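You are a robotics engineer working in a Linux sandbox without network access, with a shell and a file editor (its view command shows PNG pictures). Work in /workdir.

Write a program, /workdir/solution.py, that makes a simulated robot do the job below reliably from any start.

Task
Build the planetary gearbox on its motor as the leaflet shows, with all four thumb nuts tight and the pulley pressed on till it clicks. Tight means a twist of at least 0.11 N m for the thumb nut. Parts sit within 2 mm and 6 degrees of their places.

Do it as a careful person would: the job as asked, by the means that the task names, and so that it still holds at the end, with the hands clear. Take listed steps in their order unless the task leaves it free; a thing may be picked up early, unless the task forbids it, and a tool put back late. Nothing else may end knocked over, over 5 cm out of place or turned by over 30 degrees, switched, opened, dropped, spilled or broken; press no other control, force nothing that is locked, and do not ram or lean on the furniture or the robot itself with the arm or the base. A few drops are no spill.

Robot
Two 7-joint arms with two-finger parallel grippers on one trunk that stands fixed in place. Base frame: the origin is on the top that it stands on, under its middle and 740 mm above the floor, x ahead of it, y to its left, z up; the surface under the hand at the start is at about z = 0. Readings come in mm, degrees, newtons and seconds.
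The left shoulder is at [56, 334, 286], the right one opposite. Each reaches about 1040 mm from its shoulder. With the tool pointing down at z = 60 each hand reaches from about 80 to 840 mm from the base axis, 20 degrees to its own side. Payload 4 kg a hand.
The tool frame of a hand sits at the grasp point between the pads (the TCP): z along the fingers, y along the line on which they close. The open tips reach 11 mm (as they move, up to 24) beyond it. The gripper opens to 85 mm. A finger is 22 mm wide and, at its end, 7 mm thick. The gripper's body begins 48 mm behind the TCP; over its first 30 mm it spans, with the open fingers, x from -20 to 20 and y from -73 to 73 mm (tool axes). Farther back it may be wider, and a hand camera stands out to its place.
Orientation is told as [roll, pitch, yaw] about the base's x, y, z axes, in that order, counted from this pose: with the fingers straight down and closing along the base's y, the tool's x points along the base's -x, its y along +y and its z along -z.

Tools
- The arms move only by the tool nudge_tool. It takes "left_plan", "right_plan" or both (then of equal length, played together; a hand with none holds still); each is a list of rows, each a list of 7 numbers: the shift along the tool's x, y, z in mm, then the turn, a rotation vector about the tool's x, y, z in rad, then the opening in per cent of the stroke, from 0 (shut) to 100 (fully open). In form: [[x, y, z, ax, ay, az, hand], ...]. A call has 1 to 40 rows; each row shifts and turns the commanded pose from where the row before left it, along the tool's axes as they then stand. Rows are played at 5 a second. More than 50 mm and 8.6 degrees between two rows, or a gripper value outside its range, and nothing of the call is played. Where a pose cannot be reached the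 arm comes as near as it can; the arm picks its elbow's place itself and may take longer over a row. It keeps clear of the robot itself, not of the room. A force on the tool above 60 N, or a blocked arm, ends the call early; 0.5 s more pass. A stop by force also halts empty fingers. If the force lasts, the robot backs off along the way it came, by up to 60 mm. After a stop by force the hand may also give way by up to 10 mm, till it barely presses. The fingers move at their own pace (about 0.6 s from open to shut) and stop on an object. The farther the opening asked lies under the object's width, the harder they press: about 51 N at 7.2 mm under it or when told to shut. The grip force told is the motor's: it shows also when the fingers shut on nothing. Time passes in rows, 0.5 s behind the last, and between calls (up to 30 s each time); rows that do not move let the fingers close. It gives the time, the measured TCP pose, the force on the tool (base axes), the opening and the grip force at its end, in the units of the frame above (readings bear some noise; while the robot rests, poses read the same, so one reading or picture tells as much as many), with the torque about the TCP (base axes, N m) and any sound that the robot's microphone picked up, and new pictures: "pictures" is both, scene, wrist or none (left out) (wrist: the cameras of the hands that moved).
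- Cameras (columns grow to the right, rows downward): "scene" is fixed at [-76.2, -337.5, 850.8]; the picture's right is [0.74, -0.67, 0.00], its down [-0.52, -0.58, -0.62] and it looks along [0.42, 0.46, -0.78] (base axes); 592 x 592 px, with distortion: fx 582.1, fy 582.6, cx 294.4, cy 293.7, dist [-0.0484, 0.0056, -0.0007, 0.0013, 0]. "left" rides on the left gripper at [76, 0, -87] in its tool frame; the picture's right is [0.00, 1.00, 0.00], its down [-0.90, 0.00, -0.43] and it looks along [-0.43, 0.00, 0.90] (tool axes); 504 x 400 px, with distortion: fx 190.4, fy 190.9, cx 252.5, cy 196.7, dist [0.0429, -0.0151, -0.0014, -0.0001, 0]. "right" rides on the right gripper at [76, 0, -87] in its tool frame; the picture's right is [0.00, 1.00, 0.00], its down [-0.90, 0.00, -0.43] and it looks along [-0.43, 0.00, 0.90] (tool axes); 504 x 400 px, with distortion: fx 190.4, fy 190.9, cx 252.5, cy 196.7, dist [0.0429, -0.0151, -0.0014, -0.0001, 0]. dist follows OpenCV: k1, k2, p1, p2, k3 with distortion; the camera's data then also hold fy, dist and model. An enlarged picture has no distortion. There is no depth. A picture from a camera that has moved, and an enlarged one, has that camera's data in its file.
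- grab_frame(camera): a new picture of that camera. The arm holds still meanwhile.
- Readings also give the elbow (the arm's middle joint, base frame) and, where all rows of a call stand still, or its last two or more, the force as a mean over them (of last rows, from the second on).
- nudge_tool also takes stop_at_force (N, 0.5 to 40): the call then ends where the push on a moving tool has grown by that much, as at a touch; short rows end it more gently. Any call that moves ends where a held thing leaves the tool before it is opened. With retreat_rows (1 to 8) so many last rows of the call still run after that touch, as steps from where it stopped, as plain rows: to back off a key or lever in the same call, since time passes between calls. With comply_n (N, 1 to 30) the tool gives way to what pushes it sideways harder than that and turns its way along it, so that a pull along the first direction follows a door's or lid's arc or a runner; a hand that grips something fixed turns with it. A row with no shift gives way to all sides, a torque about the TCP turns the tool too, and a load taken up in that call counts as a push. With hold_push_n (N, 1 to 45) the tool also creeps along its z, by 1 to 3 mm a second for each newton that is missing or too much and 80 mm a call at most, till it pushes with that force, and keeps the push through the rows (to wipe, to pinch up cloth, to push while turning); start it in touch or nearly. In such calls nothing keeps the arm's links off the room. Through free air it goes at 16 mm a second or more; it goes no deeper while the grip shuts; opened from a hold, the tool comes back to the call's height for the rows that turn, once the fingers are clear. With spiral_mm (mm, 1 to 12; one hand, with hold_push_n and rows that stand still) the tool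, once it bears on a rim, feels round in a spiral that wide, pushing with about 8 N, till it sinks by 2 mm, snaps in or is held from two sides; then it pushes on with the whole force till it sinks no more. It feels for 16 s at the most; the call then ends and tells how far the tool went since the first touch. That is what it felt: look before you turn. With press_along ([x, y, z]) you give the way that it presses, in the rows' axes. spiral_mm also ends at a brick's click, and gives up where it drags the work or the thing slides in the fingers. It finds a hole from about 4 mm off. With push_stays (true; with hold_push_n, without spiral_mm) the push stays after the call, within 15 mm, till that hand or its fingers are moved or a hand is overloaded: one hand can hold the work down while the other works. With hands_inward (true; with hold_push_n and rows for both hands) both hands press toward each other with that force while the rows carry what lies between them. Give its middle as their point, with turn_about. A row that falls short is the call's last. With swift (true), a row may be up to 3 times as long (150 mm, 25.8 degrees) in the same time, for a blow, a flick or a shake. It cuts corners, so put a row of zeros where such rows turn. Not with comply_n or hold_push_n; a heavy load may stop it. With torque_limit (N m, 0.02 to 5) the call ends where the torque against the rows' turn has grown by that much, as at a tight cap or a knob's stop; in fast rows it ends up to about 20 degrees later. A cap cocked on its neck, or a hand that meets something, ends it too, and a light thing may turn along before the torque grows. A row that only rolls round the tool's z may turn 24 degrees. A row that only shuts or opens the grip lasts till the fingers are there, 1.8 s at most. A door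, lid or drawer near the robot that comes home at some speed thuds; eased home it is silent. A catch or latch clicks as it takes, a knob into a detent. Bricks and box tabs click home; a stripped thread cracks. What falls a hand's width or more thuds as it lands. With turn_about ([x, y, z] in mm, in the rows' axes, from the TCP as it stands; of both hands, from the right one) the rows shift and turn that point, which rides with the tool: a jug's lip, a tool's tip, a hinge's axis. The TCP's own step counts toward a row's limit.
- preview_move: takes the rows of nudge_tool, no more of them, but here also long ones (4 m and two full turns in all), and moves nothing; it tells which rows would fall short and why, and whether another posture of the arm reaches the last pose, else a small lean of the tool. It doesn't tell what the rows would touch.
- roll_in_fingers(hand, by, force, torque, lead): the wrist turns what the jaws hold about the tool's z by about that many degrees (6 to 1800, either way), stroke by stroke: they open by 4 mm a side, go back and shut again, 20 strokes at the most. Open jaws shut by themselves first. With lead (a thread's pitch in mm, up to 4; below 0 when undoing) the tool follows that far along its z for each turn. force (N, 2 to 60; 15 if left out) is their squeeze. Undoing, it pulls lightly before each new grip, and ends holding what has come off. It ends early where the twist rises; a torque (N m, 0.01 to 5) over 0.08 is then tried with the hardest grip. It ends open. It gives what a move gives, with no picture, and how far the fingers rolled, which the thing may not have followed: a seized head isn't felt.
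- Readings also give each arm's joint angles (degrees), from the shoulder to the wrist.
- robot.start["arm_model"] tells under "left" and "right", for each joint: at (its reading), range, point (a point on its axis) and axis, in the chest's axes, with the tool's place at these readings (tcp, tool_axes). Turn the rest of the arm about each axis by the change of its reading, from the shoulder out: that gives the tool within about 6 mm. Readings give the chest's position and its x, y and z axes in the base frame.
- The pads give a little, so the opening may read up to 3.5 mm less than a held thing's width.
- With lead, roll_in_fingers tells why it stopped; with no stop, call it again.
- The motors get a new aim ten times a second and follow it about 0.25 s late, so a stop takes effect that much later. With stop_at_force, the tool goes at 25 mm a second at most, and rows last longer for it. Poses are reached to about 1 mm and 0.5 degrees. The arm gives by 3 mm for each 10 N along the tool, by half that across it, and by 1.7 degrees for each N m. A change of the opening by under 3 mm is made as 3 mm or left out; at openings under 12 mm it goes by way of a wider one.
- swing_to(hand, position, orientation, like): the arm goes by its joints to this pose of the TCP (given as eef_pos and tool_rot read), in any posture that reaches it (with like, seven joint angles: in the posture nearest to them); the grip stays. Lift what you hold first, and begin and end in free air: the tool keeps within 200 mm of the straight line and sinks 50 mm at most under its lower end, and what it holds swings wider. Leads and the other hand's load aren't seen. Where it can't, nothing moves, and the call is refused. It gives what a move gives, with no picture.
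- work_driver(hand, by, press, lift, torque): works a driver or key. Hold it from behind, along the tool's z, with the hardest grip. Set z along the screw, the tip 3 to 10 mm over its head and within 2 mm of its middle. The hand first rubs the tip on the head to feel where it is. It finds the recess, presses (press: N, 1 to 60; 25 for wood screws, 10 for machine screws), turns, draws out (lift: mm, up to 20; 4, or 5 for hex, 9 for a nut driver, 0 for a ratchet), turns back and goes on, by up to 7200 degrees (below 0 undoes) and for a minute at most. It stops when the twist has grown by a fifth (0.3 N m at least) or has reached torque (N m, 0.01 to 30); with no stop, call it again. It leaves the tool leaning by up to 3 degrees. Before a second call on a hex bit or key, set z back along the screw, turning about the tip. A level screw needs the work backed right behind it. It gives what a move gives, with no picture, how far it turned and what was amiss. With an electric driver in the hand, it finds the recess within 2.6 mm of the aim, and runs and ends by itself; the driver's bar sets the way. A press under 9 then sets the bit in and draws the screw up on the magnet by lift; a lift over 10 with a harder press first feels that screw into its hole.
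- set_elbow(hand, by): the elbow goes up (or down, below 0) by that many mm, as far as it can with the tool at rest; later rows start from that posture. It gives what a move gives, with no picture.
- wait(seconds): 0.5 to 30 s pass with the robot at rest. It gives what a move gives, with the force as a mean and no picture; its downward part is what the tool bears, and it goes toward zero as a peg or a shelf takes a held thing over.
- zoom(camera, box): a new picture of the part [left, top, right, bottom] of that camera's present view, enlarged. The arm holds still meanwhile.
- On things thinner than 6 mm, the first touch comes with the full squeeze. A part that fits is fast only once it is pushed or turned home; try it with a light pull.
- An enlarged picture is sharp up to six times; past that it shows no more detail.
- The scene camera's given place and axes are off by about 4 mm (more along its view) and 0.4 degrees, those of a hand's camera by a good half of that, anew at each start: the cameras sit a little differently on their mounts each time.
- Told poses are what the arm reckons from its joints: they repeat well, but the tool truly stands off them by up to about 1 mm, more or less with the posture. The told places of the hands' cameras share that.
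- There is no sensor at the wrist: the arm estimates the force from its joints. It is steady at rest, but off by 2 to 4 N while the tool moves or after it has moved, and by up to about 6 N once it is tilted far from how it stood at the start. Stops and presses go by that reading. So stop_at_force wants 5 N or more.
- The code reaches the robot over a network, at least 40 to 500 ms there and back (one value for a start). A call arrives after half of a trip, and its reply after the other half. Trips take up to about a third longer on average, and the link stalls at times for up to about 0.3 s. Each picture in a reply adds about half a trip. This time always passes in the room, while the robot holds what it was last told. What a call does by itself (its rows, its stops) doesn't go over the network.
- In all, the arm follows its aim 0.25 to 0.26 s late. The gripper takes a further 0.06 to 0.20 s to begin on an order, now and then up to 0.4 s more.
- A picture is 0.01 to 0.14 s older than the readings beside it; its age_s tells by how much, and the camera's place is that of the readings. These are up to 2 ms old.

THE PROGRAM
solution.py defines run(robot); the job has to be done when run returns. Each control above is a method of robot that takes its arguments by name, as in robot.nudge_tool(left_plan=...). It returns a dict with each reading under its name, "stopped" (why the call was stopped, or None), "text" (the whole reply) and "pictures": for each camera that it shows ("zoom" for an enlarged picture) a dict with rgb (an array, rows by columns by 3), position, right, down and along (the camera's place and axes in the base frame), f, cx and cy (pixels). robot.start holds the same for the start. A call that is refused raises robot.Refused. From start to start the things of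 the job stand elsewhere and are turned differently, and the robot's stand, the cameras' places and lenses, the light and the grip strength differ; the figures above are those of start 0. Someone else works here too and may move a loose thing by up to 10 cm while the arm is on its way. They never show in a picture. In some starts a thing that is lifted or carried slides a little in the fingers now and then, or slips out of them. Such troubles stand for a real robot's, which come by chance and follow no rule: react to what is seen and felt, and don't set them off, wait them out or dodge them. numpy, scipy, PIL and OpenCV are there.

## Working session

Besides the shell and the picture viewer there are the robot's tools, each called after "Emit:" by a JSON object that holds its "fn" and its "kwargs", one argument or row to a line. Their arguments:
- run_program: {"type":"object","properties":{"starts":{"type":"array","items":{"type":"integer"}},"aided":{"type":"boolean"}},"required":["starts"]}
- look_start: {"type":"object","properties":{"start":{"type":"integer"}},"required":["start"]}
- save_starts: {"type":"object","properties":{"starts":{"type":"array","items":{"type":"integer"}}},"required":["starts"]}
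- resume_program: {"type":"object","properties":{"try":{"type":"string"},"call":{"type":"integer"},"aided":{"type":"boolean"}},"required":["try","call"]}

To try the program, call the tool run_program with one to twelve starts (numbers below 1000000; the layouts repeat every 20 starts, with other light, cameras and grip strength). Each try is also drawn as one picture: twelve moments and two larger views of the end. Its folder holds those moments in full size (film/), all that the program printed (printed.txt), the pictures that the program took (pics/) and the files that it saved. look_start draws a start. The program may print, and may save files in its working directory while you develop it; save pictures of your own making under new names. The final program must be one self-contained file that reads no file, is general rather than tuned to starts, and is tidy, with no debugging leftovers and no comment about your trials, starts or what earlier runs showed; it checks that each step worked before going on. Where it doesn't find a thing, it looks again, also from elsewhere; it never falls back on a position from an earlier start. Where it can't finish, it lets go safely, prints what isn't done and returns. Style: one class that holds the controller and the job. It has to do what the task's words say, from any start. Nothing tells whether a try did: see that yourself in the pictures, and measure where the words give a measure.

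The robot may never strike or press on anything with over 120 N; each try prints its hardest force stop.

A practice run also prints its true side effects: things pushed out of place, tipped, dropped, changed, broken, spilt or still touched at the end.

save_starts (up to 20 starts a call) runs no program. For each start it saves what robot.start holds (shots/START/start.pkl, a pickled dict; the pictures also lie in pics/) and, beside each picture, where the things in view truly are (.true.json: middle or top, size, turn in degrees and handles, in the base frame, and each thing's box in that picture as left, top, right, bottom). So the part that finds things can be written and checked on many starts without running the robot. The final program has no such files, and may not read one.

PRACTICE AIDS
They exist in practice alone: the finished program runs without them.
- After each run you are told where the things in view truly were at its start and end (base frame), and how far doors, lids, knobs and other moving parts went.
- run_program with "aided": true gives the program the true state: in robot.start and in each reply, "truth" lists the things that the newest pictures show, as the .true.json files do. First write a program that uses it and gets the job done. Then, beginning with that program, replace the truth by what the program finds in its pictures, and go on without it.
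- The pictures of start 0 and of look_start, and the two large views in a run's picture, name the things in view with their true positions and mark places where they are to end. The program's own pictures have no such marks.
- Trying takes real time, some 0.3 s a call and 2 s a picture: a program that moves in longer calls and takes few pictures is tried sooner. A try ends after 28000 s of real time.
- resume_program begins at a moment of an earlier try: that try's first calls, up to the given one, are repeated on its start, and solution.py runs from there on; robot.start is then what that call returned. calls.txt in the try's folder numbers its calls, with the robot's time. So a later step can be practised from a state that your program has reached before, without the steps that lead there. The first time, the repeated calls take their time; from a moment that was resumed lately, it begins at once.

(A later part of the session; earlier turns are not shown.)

```bash
cd /workdir/dev; cat src/4_job.py
```

```text
    # ------------------------------------------------------------------ planning grips

    def grip_pose(self, part, heading, tilt=0, offset=0):
        """The tool's pose that holds a part. A tilted hand takes it low, a fallen part by its waist."""
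        R, (width, low) = self.pointing(heading, tilt), self.grip_size(part, tilt)
        if not upright(part):
            waist = part.t + GRIPS[part.kind].waist * part.R[:, 2]
            room = waist[2] - self.outline(part)[:, 2].min() - low - self.sag(tilt)
            return Record(R=R, t=waist + R[:, 2] * (min(9, room / -R[2, 2]) - self.tip(width)))
        along = offset - 11 * np.clip(tilt / 35, -1, 1)
        low += (11 - abs(along)) * np.sin(np.radians(abs(tilt)))
        return Record(R=R, t=part.t + low * UP - R @ [along, 0, self.tip(width)])

    @staticmethod
    def grip_size(part, tilt):
        grip = GRIPS[part.kind]
        return (grip.width, grip.low) if upright(part) and (not tilt or part.kind == "plate") else (grip.bulk, 1.5)

    @staticmethod
    def sag(tilt):
        """How far a tilted finger's rounded corner hangs below the middle of its tip."""
        return 4 + polar(1, abs(tilt)) @ [-4, 7]

    @staticmethod
    def righting(axis):
        """The tool's tilt at which an axis, given in the tool's frame, points up."""
        return np.degrees(np.arctan2(axis[0], -axis[2]))

    def surroundings(self, hand, without=None):
        things = [thing for thing in self.loose if thing is not without] + self.fixed + self.assembly(hand)
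        return np.r_[self.blocks(things), self.robot_blocks(hand)]

    def seat_costs(self, hand, goal, offset):
        """The cost of letting go of a part at its goal, for the tool's headings in steps of 2.5 degrees."""
        goal, grip = self.onto(self.assembly(hand)[0], goal), GRIPS[goal.kind]
        points, blocks = self.hand_points(grip.width + 3, grip.width), self.blocks(self.assembly(hand))
        if goal.kind in ("planet", "bearing", "nut"):
            goal = self.raised(goal, 5)
        return np.array([self.cost(hand, self.grip_pose(goal, yaw_of(goal.R) + 2.5 * i, 0, offset), points, blocks)
                         for i in range(144)])

    def plan_grip(self, part, goal, barred):
        """The best way to take a part: so that it can be seated directly, or else to move it or stand it up."""
        grip, period = GRIPS[part.kind], KINDS[part.kind].period or 2.5
        offsets = (-2, 2) if part.kind == "planet" else (0,)
        seats = {(hand, offset): self.seat_costs(hand, goal, offset) for hand in SIDE for offset in offsets}
        easiest = min(costs.min() for costs in seats.values())
        plans = []

        def consider(hand, tilt, offset, every, direct):
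            blocks, width = self.surroundings(hand, part), self.grip_size(part, tilt)[0]
            points = self.hand_points(width + 10, width)
            for turned in np.arange(0, 360, every):
                if (hand, turned // 30, tilt) not in barred:
                    pose = self.grip_pose(part, yaw_of(part.R) + turned, tilt, offset)
                    ways = np.rint((turned + np.arange(0, 360, period)) / 2.5).astype(int) % 144
                    wanted = self.righting(part.R[:, 2] @ pose.R)
                    extra = seats[hand, offset][ways].min() - easiest if direct \
                        else 5 + abs(tilt) / 14 + abs(wanted - np.clip(wanted, *TILTS)) / 6
                    tight = self.cost(hand, pose, points, blocks)
                    plans.append(Record(hand=hand, turned=turned, tilt=tilt, offset=offset, direct=direct,
                                        tight=tight, cost=tight + extra + (hand != self.working) / 2))

        for hand, offset in seats if upright(part) else ():
            consider(hand, 0, offset, grip.every, True)
        if not plans or part.t[2] < 20 and min(plan.cost for plan in plans) > 6.5:
            for hand in SIDE:
                for tilt in range(TILTS[0], TILTS[1], 7):
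                    consider(hand, tilt, 0, max(grip.every, 15) if abs(part.R[2, 2]) > .94 else 180, False)
        return min(plans, key=lambda plan: plan.cost)

    def plan_rest(self, hand):
        """Poses of the tool, best first, that set the held part down where a straight hand can take it."""
        name, blocks = self.held.kind, self.surroundings(hand)
        spots = np.array([(x, y, 0.0) for x in range(160, 490, 15) for y in range(-330, 331, 15)])
        room = np.minimum(self.distance(spots, blocks), self.room_at(spots))
        from_feet = np.hypot(spots[:, 0] - 60, abs(spots[:, 1]) - 330)
        merit = np.minimum(room - KINDS[name].radius, 55) - np.maximum(0, 290 - from_feet) \
            - np.maximum(0, 210 - np.hypot(*spots.T[:2])) - np.linalg.norm(spots - self.aim[hand].t * [1, 1, 0], axis=1) / 25
        width, wanted = self.reply[hand + "_width"], self.righting(self.held.R[:, 2])
        points, plans = self.hand_points(width + 10, width), []
        for i in np.argsort(-merit)[:120:6]:
            for tilt in {np.clip(wanted, *TILTS), np.clip(wanted, TILTS[0] + 10, TILTS[1] - 10)}:
                for heading in range(0, 360, 15):
                    pose = self.carrying(self.resting(name, self.pointing(heading, tilt) @ self.held.R, spots[i]))
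                    pose.t[2] = max(pose.t[2], 1 + self.sag(tilt) - self.tip(width) * pose.R[2, 2])
                    pose.cost = self.cost(hand, pose, points, blocks) + abs(wanted - tilt) / 6 - merit[i] / 10
                    plans.append(pose)
        return [pose for pose in sorted(plans, key=lambda pose: pose.cost)[:30:6] if pose.cost < 60]

    def plan_sweep(self, part):
        """The best stroke with the backs of the shut fingers that pushes a part to where there is more room."""
        radius, points, plans = KINDS[part.kind].radius, self.hand_points(0, 0), []
        foot = np.r_[self.middle(part)[:2], self.outline(part)[:, 2].min() + 1]
        for hand in SIDE:
            blocks = self.surroundings(hand, part)
            for heading, way in product(yaw_of(self.motor.R) + np.arange(0, 360, 30), (1, -1)):
                ahead, across = np.c_[polar(1, heading + np.array([90 * way, 0])), [0, 0]]
                path = foot + np.linspace(0, SWEEP, 9)[:, None] * ahead
                room = np.minimum(self.distance(path, blocks, 6), self.room_at(path))
                if room.min() < min(room[0], radius) - 1.5:
                    continue
                for tilt, back, low in product((0, 35, 50), (0, 5, 10), (.5, 5)):
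                    R = self.pointing(heading, tilt)
                    start = foot + (low + self.sag(tilt)) * UP - (radius + 16) * ahead - back * across - self.tip(0) * R[:, 2]
                    poses = [Record(R=R, t=start + length * ahead) for length in np.linspace(0, SWEEP + 8, 4)]
                    cost = max(self.cost(hand, pose, points, blocks) for pose in poses)
                    plans.append(Record(hand=hand, poses=poses, end=path[-1], tight=cost,
                                        cost=cost + (back + low) / 5 - min(room[-1] - radius, 45) / 4))
        return min((plan for plan in plans if plan.tight < TIGHT), key=lambda plan: plan.cost, default=None)

    def carrying(self, pose):
        """The tool's pose that brings the held part to a pose."""
        R = pose.R @ self.held.R.T
        return Record(R=R, t=pose.t - R @ self.held.t)

    # ------------------------------------------------------------------ taking parts

    def choose(self, name):
        """The loose part of a kind to take next: one that lies on the gearbox, or else the likeliest."""
        if self.missing(name):
            self.hunt(name)
        parts = [thing for thing in self.loose if thing.kind == name]
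        if not parts:
            raise RuntimeError(f"no {name} is to be found")
        return max(parts, key=lambda part: (part.t[2] > 40, not upright(part), part.merit))

    def take(self, part, plan):
        """Takes a part as planned and lifts it, if it still lies there."""
        hand, height = plan.hand, np.ptp(self.outline(part)[:, 2])
        width = self.grip_size(part, plan.tilt)[0]
        guard = 15 if plan.tight > 4 or part.t[2] > 40 else None

        def pose():
            return self.grip_pose(part, yaw_of(part.R) + plan.turned, plan.tilt, plan.offset)

        if not self.travel(hand, pose()):
            return
        self.grip(hand, max(width + 10, 50))
        seen = self.check(hand, part, 12)
        if seen:
            self.grip(hand, width + 10)
            if not self.move(hand, self.raised(pose(), height + 14), stop_at_force=guard):
                return
            seen = self.check(hand, part, 4)
        self.forget(part)
        if not seen:
            return
        self.move(hand, self.raised(pose(), height + 4), stop_at_force=guard)
        arrived = self.move(hand, pose(), step=4, stop_at_force=10)
        self.note("take", part.kind, "off", (self.tool(hand).t - pose().t) @ pose().R)
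        if not arrived and self.tool(hand).t[2] - pose().t[2] > 2.5:
            return
        held = self.grip(hand, width - 7)
        self.note("grip", held, self.reply[hand + "_grip_force"])
        if not width - 4 < held < width + 2:
            self.grip(hand, width + 10)
            return
        self.held = self.within(self.tool(hand), part)
        self.held.t, self.held.width = self.held.t * [1, 0, 1], held
        self.move(hand, self.raised(self.aim[hand], 20), step=5)
        self.check_hold(hand)

    def sweep(self, part):
        """Pushes a part out of a place where the fingers cannot get round it; tells whether there was a way."""
        plan = self.plan_sweep(part)
        self.note("sweep", plan)
        if plan is None or not self.travel(plan.hand, plan.poses[0]):
            return False
        self.grip(plan.hand, 0)
        if self.move(plan.hand, plan.poses[0], step=5, stop_at_force=10):
            self.move(plan.hand, plan.poses[-1], step=3, stop_at_force=15)
        self.rise(plan.hand, 120, step=5, stop_at_force=15)
        self.forget(part)
        self.lost_at = plan.end
        return True

    def set_down(self, hand):
        """Puts the held part on a free place of the table, as upright as can be."""
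        pose = next((pose for pose in self.plan_rest(hand) if self.travel(hand, pose)), None)
        if pose is None:
            raise RuntimeError(f"there is no place to put the {self.held.kind} down")
        self.move(hand, self.raised(pose, 15))
        self.move(hand, self.raised(pose, -.5), step=2, stop_at_force=7)
        part, self.held = self.onto(self.tool(hand), self.held), None
        self.grip(hand, self.reply[hand + "_width"] + 12)
        self.move(hand, self.raised(self.aim[hand], 30), step=8)
        self.note("released", tilt_of(part.R), part.t)
        if tilt_of(part.R) < 4 and part.t[2] < 2.5:
            self.loose.append(Record(kind=part.kind, R=turn("z", yaw_of(part.R)), t=part.t * [1, 1, 0], merit=1))
        else:
            self.forget(part)

    def fetch(self, goal):
        """Gets a part for a goal into a straight hand, and returns the plan by which it was taken."""
        barred = set()
        for _ in range(14):
            part = self.choose(goal.kind)
            plan = self.plan_grip(part, goal, barred)
            self.note("plan", part.kind, part.t, plan)
            if plan.tight > TIGHT and part.t[2] < 20 and self.sweep(part):
                barred = set()
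                continue
            if plan.tight > 5 * TIGHT:
                break
            self.take(part, plan)
            if not self.held:
                barred.add((plan.hand, plan.turned // 30, plan.tilt))
            elif plan.direct:
                return plan
            else:
                self.set_down(plan.hand)
                barred = set()
        raise RuntimeError(f"the {goal.kind} cannot be taken")

    # ------------------------------------------------------------------ seating parts

    def depth(self, hand):
        """How high the held part's underside is above the motor's."""
        return (self.onto(self.tool(hand), self.held).t - self.motor_for[hand].t)[2]

    def line_up(self, hand, place, height):
        """Brings the held part upright to a height over its place."""
        want = self.carrying(Record(R=place.R, t=np.r_[place.t[:2], self.motor_for[hand].t[2] + height]))
        self.move(hand, want, step=3, stop_at_force=15)
        self.note("   line", self.tool(hand).t - want.t, np.degrees(Rotation.from_matrix(self.tool(hand).R @ want.R.T).as_rotvec()))

    def bring(self, plan, goal):
        """Carries the held part over its goal; returns its place there, or None."""
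        hand, period = plan.hand, KINDS[goal.kind].period or 2.5
        place = self.onto(self.motor_for[hand], goal)
        turns = np.arange(0, 360, period)
        seats = self.seat_costs(hand, goal, plan.offset)
        place.R = turn("z", turns[seats[np.rint((plan.turned + turns) / 2.5).astype(int) % 144].argmin()]) @ place.R
        over = self.carrying(self.raised(place, FITS[goal.kind].entry + 9 - goal.t[2]))
        if not self.travel(hand, over):
            return None
        self.move(hand, self.raised(over, 30))
        self.move(hand, over, step=5, stop_at_force=12)
        self.check_hold(hand)
        return place

    def lower(self, hand, place, fit):
        """Feels the held part down over its place; tells whether it went on far enough."""
        height, axes = fit.entry + 1, self.aim[hand].R
        outward = np.copysign(1, (place.t - self.motor.t) @ axes[:, 0])
        for i, (x, y, spin) in enumerate(TRIES):
            trial = Record(R=turn("z", spin * fit.play) @ place.R, t=place.t + axes @ [x * outward, y, 0])
            self.line_up(hand, trial, height)
            self.move(hand, self.raised(self.aim[hand], fit.stop - 3 - height), step=2.5, stop_at_force=fit.push)
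            depth = self.depth(hand)
            self.note("   lower", (x, y, spin), depth, self.reply[hand + "_contact_force"], self.reply["stopped"] and "stopped")
            if depth < fit.enough or i > 1 and depth < fit.at_least:
                self.felt = depth < fit.seat + 1.2
                return True
            height = depth + 2.5
        return False

    def insert(self, hand, place):
        """Puts the held part on its place; tells whether it went on far enough to be let go."""
        motor = self.motor_for[hand]
        if place.kind == "planet":      # its teeth would catch on the sun gear's hub, so a gap passes that first
            bearing = np.degrees(np.arctan2(*(place.t - motor.t)[1::-1]))
            shy = Record(R=turn("z", wrap(bearing + 15 - yaw_of(place.R), 30)) @ place.R,
                         t=place.t + np.r_[polar(.4, bearing), 0])
            return self.lower(hand, shy, FITS["planet"]) and self.lower(hand, place, FITS["mesh"])
        if not self.lower(hand, place, FITS[place.kind]):
            return False
        if place.kind == "plate":       # it turns the carrier back to where the leaflet has it
            askew = wrap(yaw_of(motor.R.T @ place.R), 120)
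            self.move(hand, Record(R=turn("z", -askew) @ self.aim[hand].R, t=self.tool(hand).t + UP))
        return True

    def let_go(self, hand):
        """Opens the fingers a little, draws them off the gearbox and opens them wide."""
        held, self.held = self.held, None
        if held:
            self.grip(hand, held.width + (3.5 if held.kind == "planet" else 6))
        for _ in range(2):
            self.rise(hand, HOVER, step=5, stop_at_force=15)
        self.grip(hand, 70)

    def hover(self, goal):
        """Brings the empty hand that has the most room there over a goal, and returns it."""
        costs = {hand: self.seat_costs(hand, goal, 0) + (hand != self.working) / 2 for hand in SIDE}
        for hand in sorted(SIDE, key=lambda hand: costs[hand].min()):
            place = self.onto(self.motor_for[hand], goal)
            pose = Record(R=self.pointing(yaw_of(place.R) + 2.5 * costs[hand].argmin()), t=np.r_[place.t[:2], HOVER])
            if costs[hand].min() < np.inf and self.travel(hand, pose) and self.move(hand, pose):
                return hand
        raise RuntimeError(f"no hand reaches the place of the {goal.kind}")

    def press(self, hand, part):
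        """Pushes a part down with the finger tips; tells whether it was felt or heard to go home."""
        press = PRESSES[part.kind]
        self.grip(hand, press.opening)
        idle, reach = np.array(self.reply[hand + "_contact_force"]), KINDS[part.kind].height + self.tip(press.opening)
        self.move(hand, Record(R=self.aim[hand].R, t=part.t + (reach + 3) * UP), step=5, stop_at_force=10)
        spins = [k * press.wriggle for k in (1, -2, 1) if press.wriggle]
        for _ in range(20):
            force, tool, aim = self.reply[hand + "_contact_force"] - idle, self.tool(hand), self.aim[hand]
            down = tool.t[2] - reach - self.motor_for[hand].t[2] < FITS[part.kind].seat + 1.2
            firm = force[2] > press.firm
            self.note("   press", tool.t[2] - reach, force[2], self.reply.get("heard"), force[:2], (tool.t - part.t)[:2])
            if self.clicked or firm and (down or not spins):
                break
            aside = .8 * (part.t - tool.t + .15 * force)[:2]             # the arm bends sideways under the load
            deeper = np.clip((press.firm + 4 - force[2]) / 3.3, .5, 8)
            self.move(hand, Record(R=turn("z", spins.pop() if firm else 0) @ aim.R, t=aim.t + np.r_[aside, -deeper]), step=1.5)
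        return self.clicked if part.kind == "pulley" else down

    def straddle(self, hand, nut, heading):
        """Sets the open fingers on either side of a nut on its stud."""
        pose = self.grip_pose(nut, heading)
        self.rise(hand, HOVER)
        self.swing(hand, self.raised(pose, HOVER - pose.t[2]))
        self.opening[hand] = GRIPS["nut"].width + 8
        self.move(hand, pose, step=5, stop_at_force=10)

    def roll(self, hand, by, force, torque):
        """Turns the nut between the fingers; returns by how much, and whether the torque was reached."""
        self.reply = self.robot.roll_in_fingers(hand=hand, by=by, force=force, torque=torque, lead=.8)
        self.aim[hand], self.opening[hand], self.held = self.tool(hand), self.reply[hand + "_width"], None
        self.note("   roll", self.reply["fingers rolled"], self.reply["strokes"], self.reply["stopped"], self.aim[hand].t, self.reply.get("heard"))
        return self.reply["fingers rolled"], "twist" in (self.reply["stopped"] or "")

    def screw(self, hand, place):
        """Runs the nut between the fingers down its stud; tells whether it then stands firm against a hard grip."""
        heading, stops = yaw_of(self.aim[hand].R @ DOWN) + 180, 0
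        if not any(self.roll(hand, 1800, 15, .13)[1] for _ in range(3)):
            return False
        for _ in range(6):
            self.straddle(hand, place, heading)
            rolled, tight = self.roll(hand, 90, 50, .18)
            stops += tight
            if tight and rolled < 5 or stops > 1:
                return True
        return False

    def drive(self, part, goal):
        """Presses or screws home a part that sits loosely on its shaft or pin."""
        hand = self.hover(goal)
        part = self.onto(self.motor_for[hand], part)
        if part.kind == "nut":
            self.straddle(hand, self.raised(self.onto(self.motor_for[hand], goal), max(0, part.t[2] - goal.t[2] - 1)),
                          yaw_of(self.aim[hand].R @ DOWN) + 180)
            self.felt = self.screw(hand, self.onto(self.motor_for[hand], goal))
        else:
            self.felt = self.press(hand, part)
        self.let_go(hand)

    def place(self, goal):
        """Fetches a part and puts it on the gearbox; one that will not go on is put down and taken anew."""
        self.felt = self.clicked = False
        for _ in range(3):
            plan = self.fetch(goal)
            hand, place = plan.hand, self.bring(plan, goal)
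            if place and self.insert(hand, place):
                if goal.kind == "nut":
                    self.felt = self.screw(hand, place)
                return self.let_go(hand)
            self.set_down(hand)
        raise RuntimeError(f"the {goal.kind} does not go on")

    # ------------------------------------------------------------------ the job

    def goal(self, name, number):
        """Where a part belongs, in the motor's frame. The carrier may have turned, so it is measured for that."""
        at, yaw = STUDS[number] if name == "nut" else (0, 0), 0
        if name in ("planet", "plate"):
            carrier, tool = self.built[1], self.aim[self.working].t
            if np.linalg.norm(tool - self.motor.t - HOVER * UP) > 30:
                self.hover(Record(kind="pulley", R=np.eye(3), t=FITS["pulley"].seat * UP))
            self.measure(carrier)
            at, yaw = carrier.t[:2], yaw_of(carrier.R) + 120 * number
        if name == "planet":
            at, yaw = at + polar(15.75, yaw), yaw + ((self.tooth - yaw) * 33 + 180) / 12
        return Record(kind=name, R=turn("z", yaw), t=np.r_[at, FITS[name].seat])

    @staticmethod
    def started(part, goal):
        """Whether a part is on the shaft or pins of its goal, though perhaps not home."""
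        return np.linalg.norm((part.t - goal.t)[:2]) < 3 and tilt_of(part.R) < 12 \
            and goal.t[2] - 3.5 < part.t[2] < FITS[part.kind].entry + .5

    def seated(self, part, goal):
        """Whether a part is seen at its goal. One that can be driven must also have been felt to go home."""
        slack = 3.5 if self.felt else 0 if part.kind in (*PRESSES, "nut") else 2
        return self.started(part, goal) and abs(part.t[2] - goal.t[2]) < slack and tilt_of(part.R) < 5 \
            and (part.kind != "carrier" or abs(wrap(yaw_of(part.R), 120)) < 4)

    def add(self, name, number=0):
        """Places and drives a part, again and again till it is seen to sit on the gearbox."""
        patience = 5 if name in ("bearing", "pulley") else 2 if name in (*PRESSES, "nut") else 0
        goal, drives, self.felt, self.clicked = self.goal(name, number), 0, False, False
        for _ in range(14):
            part = self.choose(name)
            seen = self.within(self.assembly(self.working)[0], part)
            if self.seated(seen, goal):
                self.forget(part)
                self.built.append(Record(kind=name, R=turn("z", yaw_of(seen.R)), t=np.r_[seen.t[:2], goal.t[2]]))
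                return
            try:
                if self.started(seen, goal) and drives < patience:
                    self.forget(part)
                    self.drive(seen, goal)
                    drives += 1
                else:
                    self.place(goal)
                    drives = 0
                goal = self.goal(name, number) if name == "planet" else goal
                seen = self.inspect(self.working, goal)
                self.note("inspect", name, seen.t - goal.t, tilt_of(seen.R), yaw_of(seen.R), seen.score, self.felt)
                part = self.onto(self.motor_for[self.working], seen)
                pressable = name in PRESSES and drives < patience and self.started(seen, goal)
                if seen.score > .3 and (self.seated(seen, goal) or pressable):
                    self.loose.append(Record(**vars(part), merit=1))
                    continue
                self.lost_at = self.motor.t + 80 * UP
            except InterruptedError:
                self.note("LOST", name, self.lost_at)
            self.hunt(name)
            goal = self.goal(name, number)
        raise RuntimeError(f"the {name} does not go to its place")

    def build(self):
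        self.take_stock()
        for hand in SIDE:
            self.calibrate(hand)
        for name, number in STEPS:
            self.add(name, number)
            if name == "ring":
                self.tooth = self.tooth_phase(self.built[-1])

    def withdraw(self):
        """Puts down what is still held, and parks the arm."""
        if self.held:
            with suppress(RuntimeError, InterruptedError):
                self.set_down(self.working)
        if self.held:
            with suppress(InterruptedError):
                self.move(self.working, self.raised(self.aim[self.working], -self.aim[self.working].t[2]),
                          step=5, stop_at_force=7)
        if self.working:
            self.let_go(self.working)
            self.park(self.working)

    def run(self):
        try:
            self.build()
        except Exception as trouble:
            print(f"Stopped, as {trouble}. Not built in:", ", ".join(name for name, _ in STEPS[len(self.built):]))
        else:
            print("The gearbox is built: the nuts are tight and the pulley has clicked home.")
        self.withdraw()


def run(robot):
    Gearbox(robot).run()
```

```bash
cd /workdir/dev; cat mk.py debug.py sum.sh x6.py; cat ed.py
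```

```text
"""mk.py final | debug [extra.py] [state.pkl]"""
import sys,glob,base64,zlib
s=''.join(open(f).read() for f in sorted(glob.glob('/workdir/dev/src/*.py')))
if sys.argv[1]!='final':
    s+=open('/workdir/dev/debug.py').read()
    for a in sys.argv[2:]:
        s+=f"\nSTATE={base64.b64encode(zlib.compress(open(a,'rb').read()))!r}\n" if a.endswith('.pkl') else open(a).read()
compile(s,'solution.py','exec'); open('/workdir/solution.py','w').write(s); print(len(s.splitlines()),'lines')


# ---- development wrapper (not part of the final program)
import pickle, traceback, time, os, base64, zlib
np.set_printoptions(precision=2, suppress=True, linewidth=250)
TRUE={'sun gear':'sun','planet carrier':'carrier','ring gear':'ring','planet gear':'planet','output plate':'plate','gearbox cover':'cover','output bearing':'bearing','thumb nut':'nut','belt pulley':'pulley'}
class Spy:
    def __init__(s, robot, log):
        s.r=robot; s.log=log; s.n=0; s.truth=None; s.Refused=robot.Refused; s.start=robot.start
    def __getattr__(s, name):
        f=getattr(s.r,name)
        def call(**k):
            try: o=f(**k)
            except s.Refused as e:
                s.log.write(f'      REFUSED {name} {str(e)[:400]}\n'); raise
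            s.n+=1
            if 'truth' in o and name=='zoom': s.truth=o['truth']
            h=k.get('hand') or k.get('camera') or ('left' if 'left_plan' in k else 'right')
            opts={a:b for a,b in k.items() if a not in('left_plan','right_plan','hand','camera','position','orientation','like','box')}
            if h+'_eef_pos' in o:
                s.log.write(f"      #{s.n} t{o['t']:.0f} {name[:5]} {h[0]} {o[h+'_eef_pos']} {o[h+'_tool_rot']} F{o[h+'_contact_force']} w{o[h+'_width']}/{o[h+'_grip_force']:.0f} J{np.round(o[h+'_joint angles']).astype(int).tolist()} {opts or ''} {o['stopped'] or ''} {o.get('heard') or ''}\n")
            s.text.write(f'#{s.n} {name} {k}\n{o.get("text")}\n')
            s.log.flush()
            return o
        return call
class Debug(Gearbox):
    def __init__(s, robot):
        s.log=open('log.txt','w'); spy=Spy(robot,s.log); spy.text=open('text.txt','w'); s.pics=0; s.lastview=None
        if STATE:
            st=pickle.loads(zlib.decompress(base64.b64decode(STATE))); spy.n=st.pop('n')
            s.robot,s.reply=spy,robot.start
            s.models={name: s.make_model(b) for name,b in SHAPES.items()}
            s.lost_at=None; s.felt=False; s.__dict__.update(st)
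            for c in s.camera.values(): c.wood=getattr(c,'wood',None)
        else: super().__init__(spy)
    def note(s,*w):
        s.log.write(' '.join(f'{x:.2f}' if isinstance(x,(float,np.floating)) else str(x) for x in w)+'\n'); s.log.flush()
    def save(s,tag=''):
        st={k:v for k,v in s.__dict__.items() if k not in('robot','reply','models','log','lastview','view') and not callable(v)}; st['n']=s.robot.n
        pickle.dump(st,open(f'state_{s.robot.n}.pkl','wb')); s.note('== state',s.robot.n,tag)
    def zoom(s,hand,box):
        v=super().zoom(hand,box); s.pics+=1; v.n=s.robot.n; v.im=None; s.lastview=v
        pickle.dump(dict(rgb=v.rgb,R=v.R,t=v.t,f=v.f,centre=v.centre,told=v.told,tool=s.tool(hand),fingers=s.fingers(hand),held=s.held,truth=s.robot.truth,motor=s.motor_for.get(hand),built=s.built),open(f'v{v.n:03d}.pkl','wb'))
        cv2.imwrite(f'v{v.n:03d}.jpg',v.rgb[:,:,::-1])
        return v
    def refine(s,views,thing,others=(),**k):
        fit=super().refine(views,thing,others,**k)
        for view in views: s.overlay(view,fit,others)
        return fit
    def overlay(s,view,fit,others):
        if hasattr(view,'n'):
            if view.im is None: view.im={}
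            view.im[fit.kind]=s.edges(view,fit,others)[1]
            im=(255*(view.rgb[:,:,::-1]/255.)**.7).astype(np.uint8).copy()
            for px in view.im.values():
                for u in px: cv2.circle(im,tuple(np.rint(u).astype(int)),0,(255,255,0),-1)
            cv2.putText(im,f'{view.n} '+' '.join(view.im),(4,16),0,.5,(255,255,255),1)
            cv2.imwrite(f'v{view.n:03d}.jpg',im,[cv2.IMWRITE_JPEG_QUALITY,92])
    def true(s,kind,t):
        c=[x for x in s.robot.truth or [] if TRUE.get(x['name'])==kind]
        if c:
            x=min(c,key=lambda x:np.linalg.norm(np.array(x['centre'][:2])-t[:2])); s.note('      true',kind,x['centre'],'yaw',x['yaw'],'tilt',x['tilt'],x['foot_top_z'])
    def calibrate(s,hand):
        vs=super().calibrate(hand); e=s.camera[hand].error; m=s.motor_for[hand]
        s.note('cal',hand,e[:3],np.degrees(e[3:]),'motor',m.t,yaw_of(m.R),'res',[((f:=s.refine([v],m)).t-m.t).round(2).tolist()+[round(float(f.score),2)] for v in vs])
    def take_stock(s):
        super().take_stock(); s.note('found',' '.join(f'{t.kind}{t.t[:2].round().astype(int).tolist()}{t.merit:.2f}' for t in s.loose))
    def examine(s,name,point,reach):
        o=super().examine(name,point,reach); s.true(name,point); return o
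    def check(s,hand,part,reach):
        o=super().check(hand,part,reach); s.true(part.kind,part.t); return o
    def inspect(s,hand,goal,*a,**k):
        o=super().inspect(hand,goal,*a,**k); s.true(goal.kind,s.onto(s.motor_for[hand],goal).t); return o
    def check_hold(s,hand):
        o=super().check_hold(hand); T=s.tool(hand); p=s.onto(T,s.held)
        c=[x for x in s.robot.truth or [] if TRUE.get(x['name'])==p.kind]
        if c:
            x=min(c,key=lambda x:np.linalg.norm(np.array(x['centre'])-p.t)); s.note('      true in hand',(np.array(x['centre'])-p.t-p.R[:,2]*KINDS[p.kind].height/2)@T.R,'tilt',x['tilt'],'yaw',wrap(x['yaw']+90-yaw_of(p.R),KINDS[p.kind].period or 360),'w',s.reply[hand+'_width'])
        return o
    def add(s,name,*a,**k):
        s.save(name); return super().add(name,*a,**k)
STATE=None
def run(robot):
    g=Debug(robot)
    try: main(g)
    except Exception: g.note(traceback.format_exc()); print(traceback.format_exc().splitlines()[-1])
    g.save('end')
def main(g): g.build(); g.withdraw()
#!/bin/bash
# short summary of a run's logs
for d in /workdir/runs/$1_start*; do echo -n "${d##*start}: "; grep -v '^      #' $d/log.txt | awk '
/== state/{printf " %s", substr($4,1,4) "@" $3} /^   lower/{printf " %.0f%s", $5, ($NF=="stopped"?"s":"")}
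/^inspect/{s=substr($0,index($0,"[")+1); gsub(/\]/," ",s); split(s,a," "); printf "(%.1f/%.2f)", a[3], a[6]}
/^plan/{printf ($0 ~ /direct=False/ ? "T" : "")} /^LOST/{printf " LOST"} /^   roll/{printf " r%d", $2} /^   press/{if(p!=NR-1)printf " P"; p=NR} /^examine/{printf " X"} /Error/{printf " %s", $0}
END{print ""}'; done
def main(g):
    k=len(g.built)-3
    for phase,bias in [(0,0),(15,0),(0,.7),(15,-.6),(7,0),(0,1.2),(15,0),(0,.7),(0,0),(7,.7)]:
        goal=g.goal('planet',k); ang=yaw_of(g.built[1].R)+120*k
        goal.R=turn('z',ang+phase); goal.t=goal.t+np.r_[polar(bias,ang),0]
        plan=g.fetch(goal); hand=plan.hand; place=g.bring(plan,goal)
        g.line_up(hand,place,79)
        g.move(hand,g.raised(g.aim[hand],68-79),step=2.5,stop_at_force=10)
        d=g.depth(hand); F=g.reply[hand+'_contact_force']
        g.look(hand,place.t,40)
        tr=[(x['name'][:8],x['centre'],x['yaw'],x['tilt']) for x in g.robot.truth if x['centre'][2]>55 and ('planet' in x['name'] or 'sun' in x['name'])]
        g.note('TRY',phase,bias,'depth',d,F,'ang',ang,tr)
        g.rise(hand,130,step=5); g.set_down(hand)
        if g.missing('planet'): g.hunt('planet')
def sub(f,a,b,n=1):
    s=open('/workdir/dev/'+(f if '/' in f else 'src/'+f)).read(); assert s.count(a)>=1,(f,a); assert n==0 or s.count(a)==n,(f,a,s.count(a)); open('/workdir/dev/'+(f if '/' in f else 'src/'+f),'w').write(s.replace(a,b))
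def span(f,a,b,new):
    """replace from the start of a up to the start of b (None: the end)"""
    s=open('/workdir/dev/src/'+f).read(); i=s.index(a); j=s.index(b,i+1) if b else len(s); open('/workdir/dev/src/'+f,'w').write(s[:i]+new+s[j:])
```

```bash
cd /workdir/dev; cat src/2_vision.py; python mk.py debug
```

```text
    # ------------------------------------------------------------------ shapes in pictures

    @staticmethod
    def make_model(bodies):
        """A shape's edge points and walls, blocks that bound it, and voxels that tell what it hides."""
        corners = np.concatenate([outline for _, outlines in bodies for outline in outlines])
        low = corners.min(0) - 1
        voxels = np.zeros(np.ceil(2 * (corners.max(0) + 1 - low)).astype(int)[::-1], np.uint8)
        levels = low[2] + np.arange(len(voxels)) / 2
        points, tangents, walls, blocks = [], [], [], []
        for cut, outlines in bodies:
            for lower, upper in zip(outlines, outlines[1:]):
                bottom, top = lower[0, 2], upper[0, 2]
                for k in np.flatnonzero((levels > bottom - .01) & (levels < top + .01)):
                    section = lower + (upper - lower) * (levels[k] - bottom) / (top - bottom) - low
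                    cv2.fillPoly(voxels[k], [np.rint(32 * section[:, :2]).astype(np.int32)], int(not cut), shift=4)
                if top - bottom > 2 and not cut:
                    walls.append((lower, upper))
            if not cut:
                flat = np.concatenate(outlines)[:, :2]
                middle = (flat.min(0) + flat.max(0)) / 2
                reach = np.linalg.norm(flat - middle, axis=1).max()
                blocks.append([*middle, *np.ptp(flat, axis=0) / 2, reach, outlines[-1][0, 2]])
            for outline in outlines:
                for start, step in zip(outline, np.roll(outline, -1, 0) - outline):
                    n = max(1, round(np.linalg.norm(step)))
                    points += [start + step * (i + .5) / n for i in range(n)]
                    tangents += [step / np.linalg.norm(step)] * n
        return Record(points=np.array(points), tangents=np.array(tangents), walls=walls, blocks=blocks,
                      low=low, solid=ndimage.binary_erosion(voxels))

    def hides(self, thing, points, eye):
        """Which of the points the thing hides from the eye."""
        model = self.models[thing.kind]
        points, eye = (points - thing.t) @ thing.R, (eye - thing.t) @ thing.R
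        rays = (eye - points) / np.linalg.norm(eye - points, axis=1, keepdims=True)
        steps = np.r_[np.arange(.6, 8, .6), np.arange(8, 90, 1.5)]
        cells = np.rint(2 * (points[:, None] + rays[:, None] * steps[:, None] - model.low)).astype(int)
        cells = np.clip(cells, 0, np.array(model.solid.shape[::-1]) - 1)
        return model.solid[cells[..., 2], cells[..., 1], cells[..., 0]].any(1)

    def edges(self, view, thing, others=()):
        """The thing's edges and silhouettes that show in a view: points, their pixels and normals."""
        model, eye = self.models[thing.kind], (view.t - thing.t) @ thing.R
        points, tangents = [model.points], [model.tangents]
        for lower, upper in model.walls:
            facing = (np.cross(np.roll(lower, -1, 0) - lower, upper - lower) * (eye - lower)).sum(1) > 0
            for i in np.flatnonzero(facing != np.roll(facing, 1)):
                length = np.linalg.norm(upper[i] - lower[i])
                along, steps = (upper[i] - lower[i]) / length, np.arange(.7, length - .5)
                points.append(lower[i] + along * steps[:, None])
                tangents.append(np.tile(along, (len(steps), 1)))
        points, tangents = np.concatenate(points) @ thing.R.T + thing.t, np.concatenate(tangents) @ thing.R.T
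        for screen in (thing, *view.fingers, *others):
            shown = ~self.hides(screen, points, view.t)
            points, tangents = points[shown], tangents[shown]
        pixels = self.project(view, points)
        along = self.project(view, points + .01 * tangents) - pixels
        return points, pixels, along[:, ::-1] * [1, -1] / (np.linalg.norm(along, axis=1, keepdims=True) + 1e-12)

    @staticmethod
    def project(view, points):
        seen = (points - view.t) @ view.R
        return view.centre + view.f * seen[..., :2] / np.maximum(seen[..., 2:], 1e-3)

    @staticmethod
    def on_level(view, pixel, height):
        ray = view.R @ np.r_[(np.asarray(pixel) - view.centre) / view.f, 1]
        return view.t + ray * (height - view.t[2]) / ray[2]

    @staticmethod
    def make_view(rgb, R, t, f, centre):
        """A pinhole picture with the products of its colour gradients."""
        smooth = cv2.GaussianBlur(np.log(rgb.astype(np.float32) + 25), (0, 0), 1.0)
        dx, dy = cv2.Sobel(smooth, -1, 1, 0, scale=1 / 8), cv2.Sobel(smooth, -1, 0, 1, scale=1 / 8)
        tensor = np.dstack([(dx * dx).sum(2), (dy * dy).sum(2), (dx * dy).sum(2)])
        return Record(rgb=rgb, R=R, t=t, f=f, centre=np.array(centre, float), tensor=tensor, fingers=[])

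    def match_edges(self, view, thing, others, reach):
        """For each edge point: how many pixels off the picture's edge lies, how sure that is,
        and by how many pixels the point moves per mm."""
        points, pixels, n = self.edges(view, thing, others)
        if len(points) < 10:
            return np.zeros((1, 3)), np.zeros(1), np.zeros(1), np.zeros((1, 3))
        steps = np.arange(-reach - 1, reach + 1.01, .5)
        spots = (pixels[:, None] + n[:, None] * steps[:, None]).astype(np.float32)
        xx, yy, xy = np.moveaxis(cv2.remap(view.tensor, spots[..., 0], spots[..., 1], cv2.INTER_LINEAR), 2, 0)
        across = xx * n[:, :1] ** 2 + yy * n[:, 1:] ** 2 + 2 * xy * n[:, :1] * n[:, 1:]
        edge = np.sqrt(np.maximum(2 * across - xx - yy, 0))
        inner = edge[:, 2:-2]
        peak = (inner >= edge[:, 1:-3]) & (inner > edge[:, 3:-1]) & (inner > edge[:, :-4]) & (inner > edge[:, 4:])
        merit = peak * inner / (inner + .03) * np.exp(-.5 * (steps[2:-2] / (.7 * reach)) ** 2)
        best, rows = merit.argmax(1) + 2, np.arange(len(merit))
        before, top, after = (edge[rows, best + k] for k in (-2, 0, 2))
        offsets = steps[best] + np.clip((before - after) / np.minimum(2 * (before - 2 * top + after), -1e-9), -.5, .5)
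        weights = (merit.max(1) > 0) * top ** 2 / (top ** 2 + .02 ** 2)
        seen = (points - view.t) @ view.R
        slopes = np.c_[n, -(n * seen[:, :2]).sum(1) / seen[:, 2]] * view.f / seen[:, 2:] @ view.R.T
        return points, offsets, weights, slopes

    @staticmethod
    def solve(jacobian, offsets, weights, reach, so_far, sigma):
        """One robust least-squares step for unknowns that are expected within sigma of zero."""
        step = np.zeros(len(sigma))
        for _ in range(4):
            trust = weights / (1 + (3 * (offsets - jacobian @ step) / reach) ** 2) / 4
            step = np.linalg.solve(jacobian.T @ (jacobian * trust[:, None]) + np.diag(sigma ** -2.0),
                                   jacobian.T @ (trust * offsets) - so_far / sigma ** 2)
        return step

    def refine(self, views, thing, others=(), shift=5, rise=.3, lean=.01, spin=10, reaches=(6, 4, 3, 2, 2)):
        """The thing, moved till its edges lie on the pictures'; score is the share of them that do."""
        fit, moved = Record(kind=thing.kind, R=thing.R, t=thing.t), np.zeros(6)
        sigma = np.r_[shift, shift, rise, np.radians([lean, lean, spin if KINDS[thing.kind].period else .01])]
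        for reach in reaches:
            matches = [self.match_edges(view, fit, others, reach) for view in views]
            points, offsets, weights, slopes = map(np.concatenate, zip(*matches))
            jacobian = np.c_[slopes, np.cross(points - fit.t, slopes) @ fit.R]
            step = self.solve(jacobian, offsets, weights, reach, moved, sigma)
            moved += step
            fit.t, fit.R = fit.t + step[:3], fit.R @ Rotation.from_rotvec(step[3:]).as_matrix()
            fit.score = np.mean(weights * (abs(offsets - jacobian @ step) < 1.2))
        fit.support = len(points) * (fit.score - .15)
        return fit

    def search(self, views, trials, others=(), reach=10, lifts=(0,)):
        """Of some trial poses the one that suits the pictures best, shifted within reach and by one of the lifts."""
        scale = views[0].f / np.linalg.norm(trials[0].t - views[0].t)
        shrink, fields = 2 if scale > 2.5 else 1, []
        for view in views:
            xx, yy, xy = np.moveaxis(cv2.GaussianBlur(view.tensor, (0, 0), shrink / 2), 2, 0)
            fields.append((np.dstack([xx - yy, 2 * xy]) / (xx + yy + .015 ** 2)[..., None])[::shrink, ::shrink])
        steps = np.linspace(-reach, reach, 2 * int(reach * scale / shrink) + 3)
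        shifts, best = np.stack(np.meshgrid(steps, steps, lifts), -1).reshape(len(steps), -1, 3), (-np.inf, None)
        for trial in trials:
            votes = np.zeros(shifts.shape[:2])
            for view, field in zip(views, fields):
                points, pixels, n = self.edges(view, trial, others)
                if len(points) < 10 or np.ptp(pixels, axis=0).max() > 1000:
                    continue
                moves = (self.project(view, points.mean(0) + shifts) - self.project(view, points.mean(0))) / shrink
                cells, pad = np.rint(pixels / shrink).astype(int), min(int(abs(moves).max()) + 2, 300)
                low, size = cells.min(0), np.ptp(cells, axis=0) + 1
                pattern = np.zeros((size[1], size[0], 2), np.float32)
                np.add.at(pattern, tuple((cells - low).T[::-1]), np.c_[n[:, 0] ** 2 - n[:, 1] ** 2, 2 * n.prod(1)])
                window = cv2.warpAffine(field, np.c_[np.eye(2), pad - low], tuple(map(int, size + 2 * pad)))
                votes += cv2.remap(cv2.matchTemplate(window, pattern, cv2.TM_CCORR) / len(points),
                                   (moves + pad).astype(np.float32), None, cv2.INTER_LINEAR)
            if votes.max() > best[0]:
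                best = votes.max(), Record(kind=trial.kind, R=trial.R, t=trial.t + shifts.reshape(-1, 3)[votes.argmax()])
        return best[1]

    @staticmethod
    def spun(thing):
        """A thing at all its different turns about its axis."""
        period = KINDS[thing.kind].period
        return [Record(kind=thing.kind, R=thing.R @ turn("z", spin), t=thing.t)
                for spin in (np.arange(0, period, min(period / 6, 8)) if period else (0,))]

    def locate(self, view, thing, others=(), reach=10, **freedom):
        """Finds a thing near where it is thought to be, whatever its turn."""
        found = self.search([view], self.spun(thing), others, reach)
        return self.refine([view], found, others, reaches=(4, 3, 2, 2), **freedom)

    def tumble(self, views, name, spot, others, reach, lifts, step):
        """The best fit of a part that may lie any way up near a spot."""
        period, fits = KINDS[name].period, []
        for tilt in range(0, 91 if name in ("ring", "bearing") else 181, step):
            trials = [self.resting(name, turn("ZYZ", [heading, tilt, period / 2 * (period != 90)]), spot)
                      for heading in (range(0, 360, 15) if tilt % 180 else np.arange(0, period or 1, 8))]
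            found = self.search(views, self.spun(self.search(views, trials, (), reach, lifts)), others, 2)
            fit = self.refine(views, found, others, rise=3 if len(lifts) > 1 else 1, lean=8)
            lowest = self.outline(fit)[:, 2].min()
            sunk = np.clip(lowest, lifts[0], lifts[-1]) - lowest
            fits.append(fit if abs(sunk) < 1 else self.refine(views, self.raised(fit, sunk), others, rise=.02, lean=2))
        return max(fits, key=lambda fit: fit.support)

    # ------------------------------------------------------------------ finding the parts

    @staticmethod
    def tones(rgb):
        red, green, blue = np.moveaxis(np.log(rgb.astype(np.float32) + 8), -1, 0)
        return np.stack([red - green, green - blue, (red + green + blue) / 3], -1)

    def table_tone(self, rgb, wood):
        """The wood's tone in a picture: near one that is known, or else the commonest warm one."""
        tones = self.tones(cv2.blur(rgb, (5, 5))[::4, ::4]).reshape(-1, 3)
        tones = tones[tones[:, 2] > 3.6]
        if wood is None:
            counts, reds, yellows = np.histogram2d(tones[:, 0], tones[:, 1], 50, [(-.1, .4), (-.1, .65)])
            warmth = np.clip((reds[:-1, None] + yellows[:-1]) / .3, .05, 1) ** 2
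            i, j = np.unravel_index((ndimage.gaussian_filter(counts, 1.5) * warmth).argmax(), counts.shape)
            wood = np.array([reds[i], yellows[j], np.median(tones[:, 2])])
        near = (abs(tones[:, :2] - wood[:2]) < .07).all(1)
        return np.median(tones[near], 0) if near.mean() > .05 else wood

    def from_above(self, views, low, high, scale):
        """Pictures taken from one place, redrawn as one plan of the table between two corners."""
        eye = views[0].t
        x, y = np.meshgrid(np.arange(low[0], high[0], scale), np.arange(high[1], low[1], -scale))
        rgb, tones, seen = np.zeros(x.shape + (3,), np.uint8), np.zeros(x.shape + (3,), np.float32), x != x
        for view in views:
            pixels = self.project(view, np.dstack([x, y, 0 * x])).astype(np.float32)
            inside = ((pixels > 1) & (pixels < np.array(view.rgb.shape[1::-1]) - 2)).all(2)
            rgb[inside] = cv2.remap(view.rgb, pixels[..., 0], pixels[..., 1], cv2.INTER_LINEAR)[inside]
            tones[inside] = self.tones(rgb[inside]) - view.wood
            seen |= inside
        centre = (eye[0] - low[0]) / scale, (high[1] - eye[1]) / scale
        plan = self.make_view(rgb, np.diag([1.0, -1, -1]), eye, eye[2] / scale, centre)
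        tones = cv2.GaussianBlur(tones, (0, 0), 1)

        table = seen & (abs(tones) < [.09, .14, .9]).all(2)
        sums = cv2.resize(np.dstack([tones * table[..., None], table]), None, fx=scale / 8, fy=scale / 8,
                          interpolation=cv2.INTER_AREA)
        sums = cv2.resize(cv2.GaussianBlur(sums, (0, 0), 3), x.shape[::-1])
        plan.tones = tones - sums[..., :3] / (sums[..., 3:] + .01)

        table = seen & (abs(plan.tones) < [.07, .1, .7]).all(2)
        pieces, _ = ndimage.label(cv2.morphologyEx(table.astype(np.uint8), cv2.MORPH_OPEN, disc(3 / scale)))
        table = (pieces > 0) & (np.bincount(pieces.ravel()) * scale ** 2 > 1500)[pieces]
        deep = ndimage.distance_transform_edt(~table) * scale > 48
        plan.open = seen & (ndimage.distance_transform_edt(~deep) * scale > 48 if deep.any() else True)
        plan.scale, plan.fingers = scale, views[0].fingers
        return plan

    def silhouette(self, view, thing):
        pixels = np.rint(self.edges(view, thing)[1]).astype(np.int32)
        mask = np.zeros(view.rgb.shape[:2], np.uint8)
        return cv2.fillConvexPoly(mask, cv2.convexHull(pixels), 1) > 0 if len(pixels) > 2 else mask > 0

    @staticmethod
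    def tinted(tones, name):
        boxes = np.array(KINDS[name].colours)
        return np.any([((tones > box[:, 0]) & (tones < box[:, 1])).all(-1) for box in boxes], 0)

    def sample(self, view, picture, thing, radius, height):
        """A picture's values on a circle round the thing's axis."""
        circle = np.c_[polar(radius, np.arange(0, 360, 15)), np.full(24, height)]
        pixels = self.project(view, circle @ thing.R.T + thing.t).astype(np.float32)
        return cv2.remap(picture, pixels[None, :, 0], pixels[None, :, 1], cv2.INTER_NEAREST)[0]

    def uncovered(self, plan, things):
        free = plan.open.copy()
        for thing in things:
            free &= cv2.dilate(self.silhouette(plan, thing).astype(np.uint8), disc(2 / plan.scale)) == 0
        return free

    def patches(self, plan, name, tinted):
        """Places on the table where a part's colour gathers."""
        kind = KINDS[name]
        size = kind.radius / plan.scale
        share = cv2.GaussianBlur(tinted, (0, 0), .6 * size)
        peaks, count = ndimage.label((share == ndimage.maximum_filter(share, int(size))) & (share > .14))
        return [self.on_level(plan, (column, row), kind.rest + min(kind.height, 60) / 2) * [1, 1, 0]
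                for row, column in ndimage.center_of_mass(peaks > 0, peaks, range(1, count + 1))]

    def fill(self, plan, thing, tinted):
        """How much of a thing's picture has its colour, and how much of a rim round that."""
        body = self.silhouette(plan, thing)
        inner, outer = (cv2.dilate(body.astype(np.uint8), disc(r / plan.scale)) > 0 for r in (2, 5))
        return [tinted[area].sum() / max(1, area.sum()) for area in (body, outer & ~inner)]

    def candidates(self, plan, name, free):
        """Upright fits of one kind of part to the patches of its colour, with a merit from shape and colour."""
        kind, found = KINDS[name], []
        tinted = (free & self.tinted(plan.tones, name)).astype(np.float32)
        for place in self.patches(plan, name, tinted):
            thing = self.locate(plan, Record(kind=name, R=np.eye(3), t=place + kind.rest * UP), reach=.6 * kind.radius + 3)
            eye = np.subtract(*(np.median(self.sample(plan, plan.tones, thing, r, kind.face[1])[:, 2])
                                for r in (3, kind.face[0])))
            thing.merit = thing.score * self.sample(plan, tinted, thing, *kind.face).mean() \
                * (1 - self.fill(plan, thing, tinted)[1])
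            if kind.eye[0] < eye < kind.eye[1] and thing.merit > kind.least:
                found.append(thing)
        return found

    def detect(self, plan):
        """The parts that stand upright in a plan of the table, large ones first."""
        found = []
        for names in (["cover", "carrier", "plate", "planet"], ["motor", "ring"], ["nut", "sun", "pulley", "bearing"]):
            free = self.uncovered(plan, plan.fingers + found)
            fits = [thing for name in names for thing in self.candidates(plan, name, free)]
            for thing in sorted(fits, key=lambda fit: -fit.merit):
                if free[self.silhouette(plan, thing)].mean() > .5:
                    free &= self.uncovered(plan, [thing])
                    found.append(thing)
        return found

    def traces(self, plan, name, known):
        """The likeliest places in a plan of the table for a part that may have fallen over."""
        tinted = (self.uncovered(plan, plan.fingers + known) & self.tinted(plan.tones, name)).astype(np.float32)
        fits = [self.tumble([plan], name, place, (), .6 * KINDS[name].radius + 3, (0,), 45)
                for place in self.patches(plan, name, tinted)]
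        for fit in fits:
            fit.merit = fit.score * np.subtract(*self.fill(plan, fit, tinted))
        self.note("traces", [(self.middle(fit)[:2].round(), round(float(fit.merit), 2)) for fit in fits])
        return [self.middle(fit) for fit in sorted(fits, key=lambda fit: -fit.merit)[:3] if fit.merit > .05]
1572 lines
```

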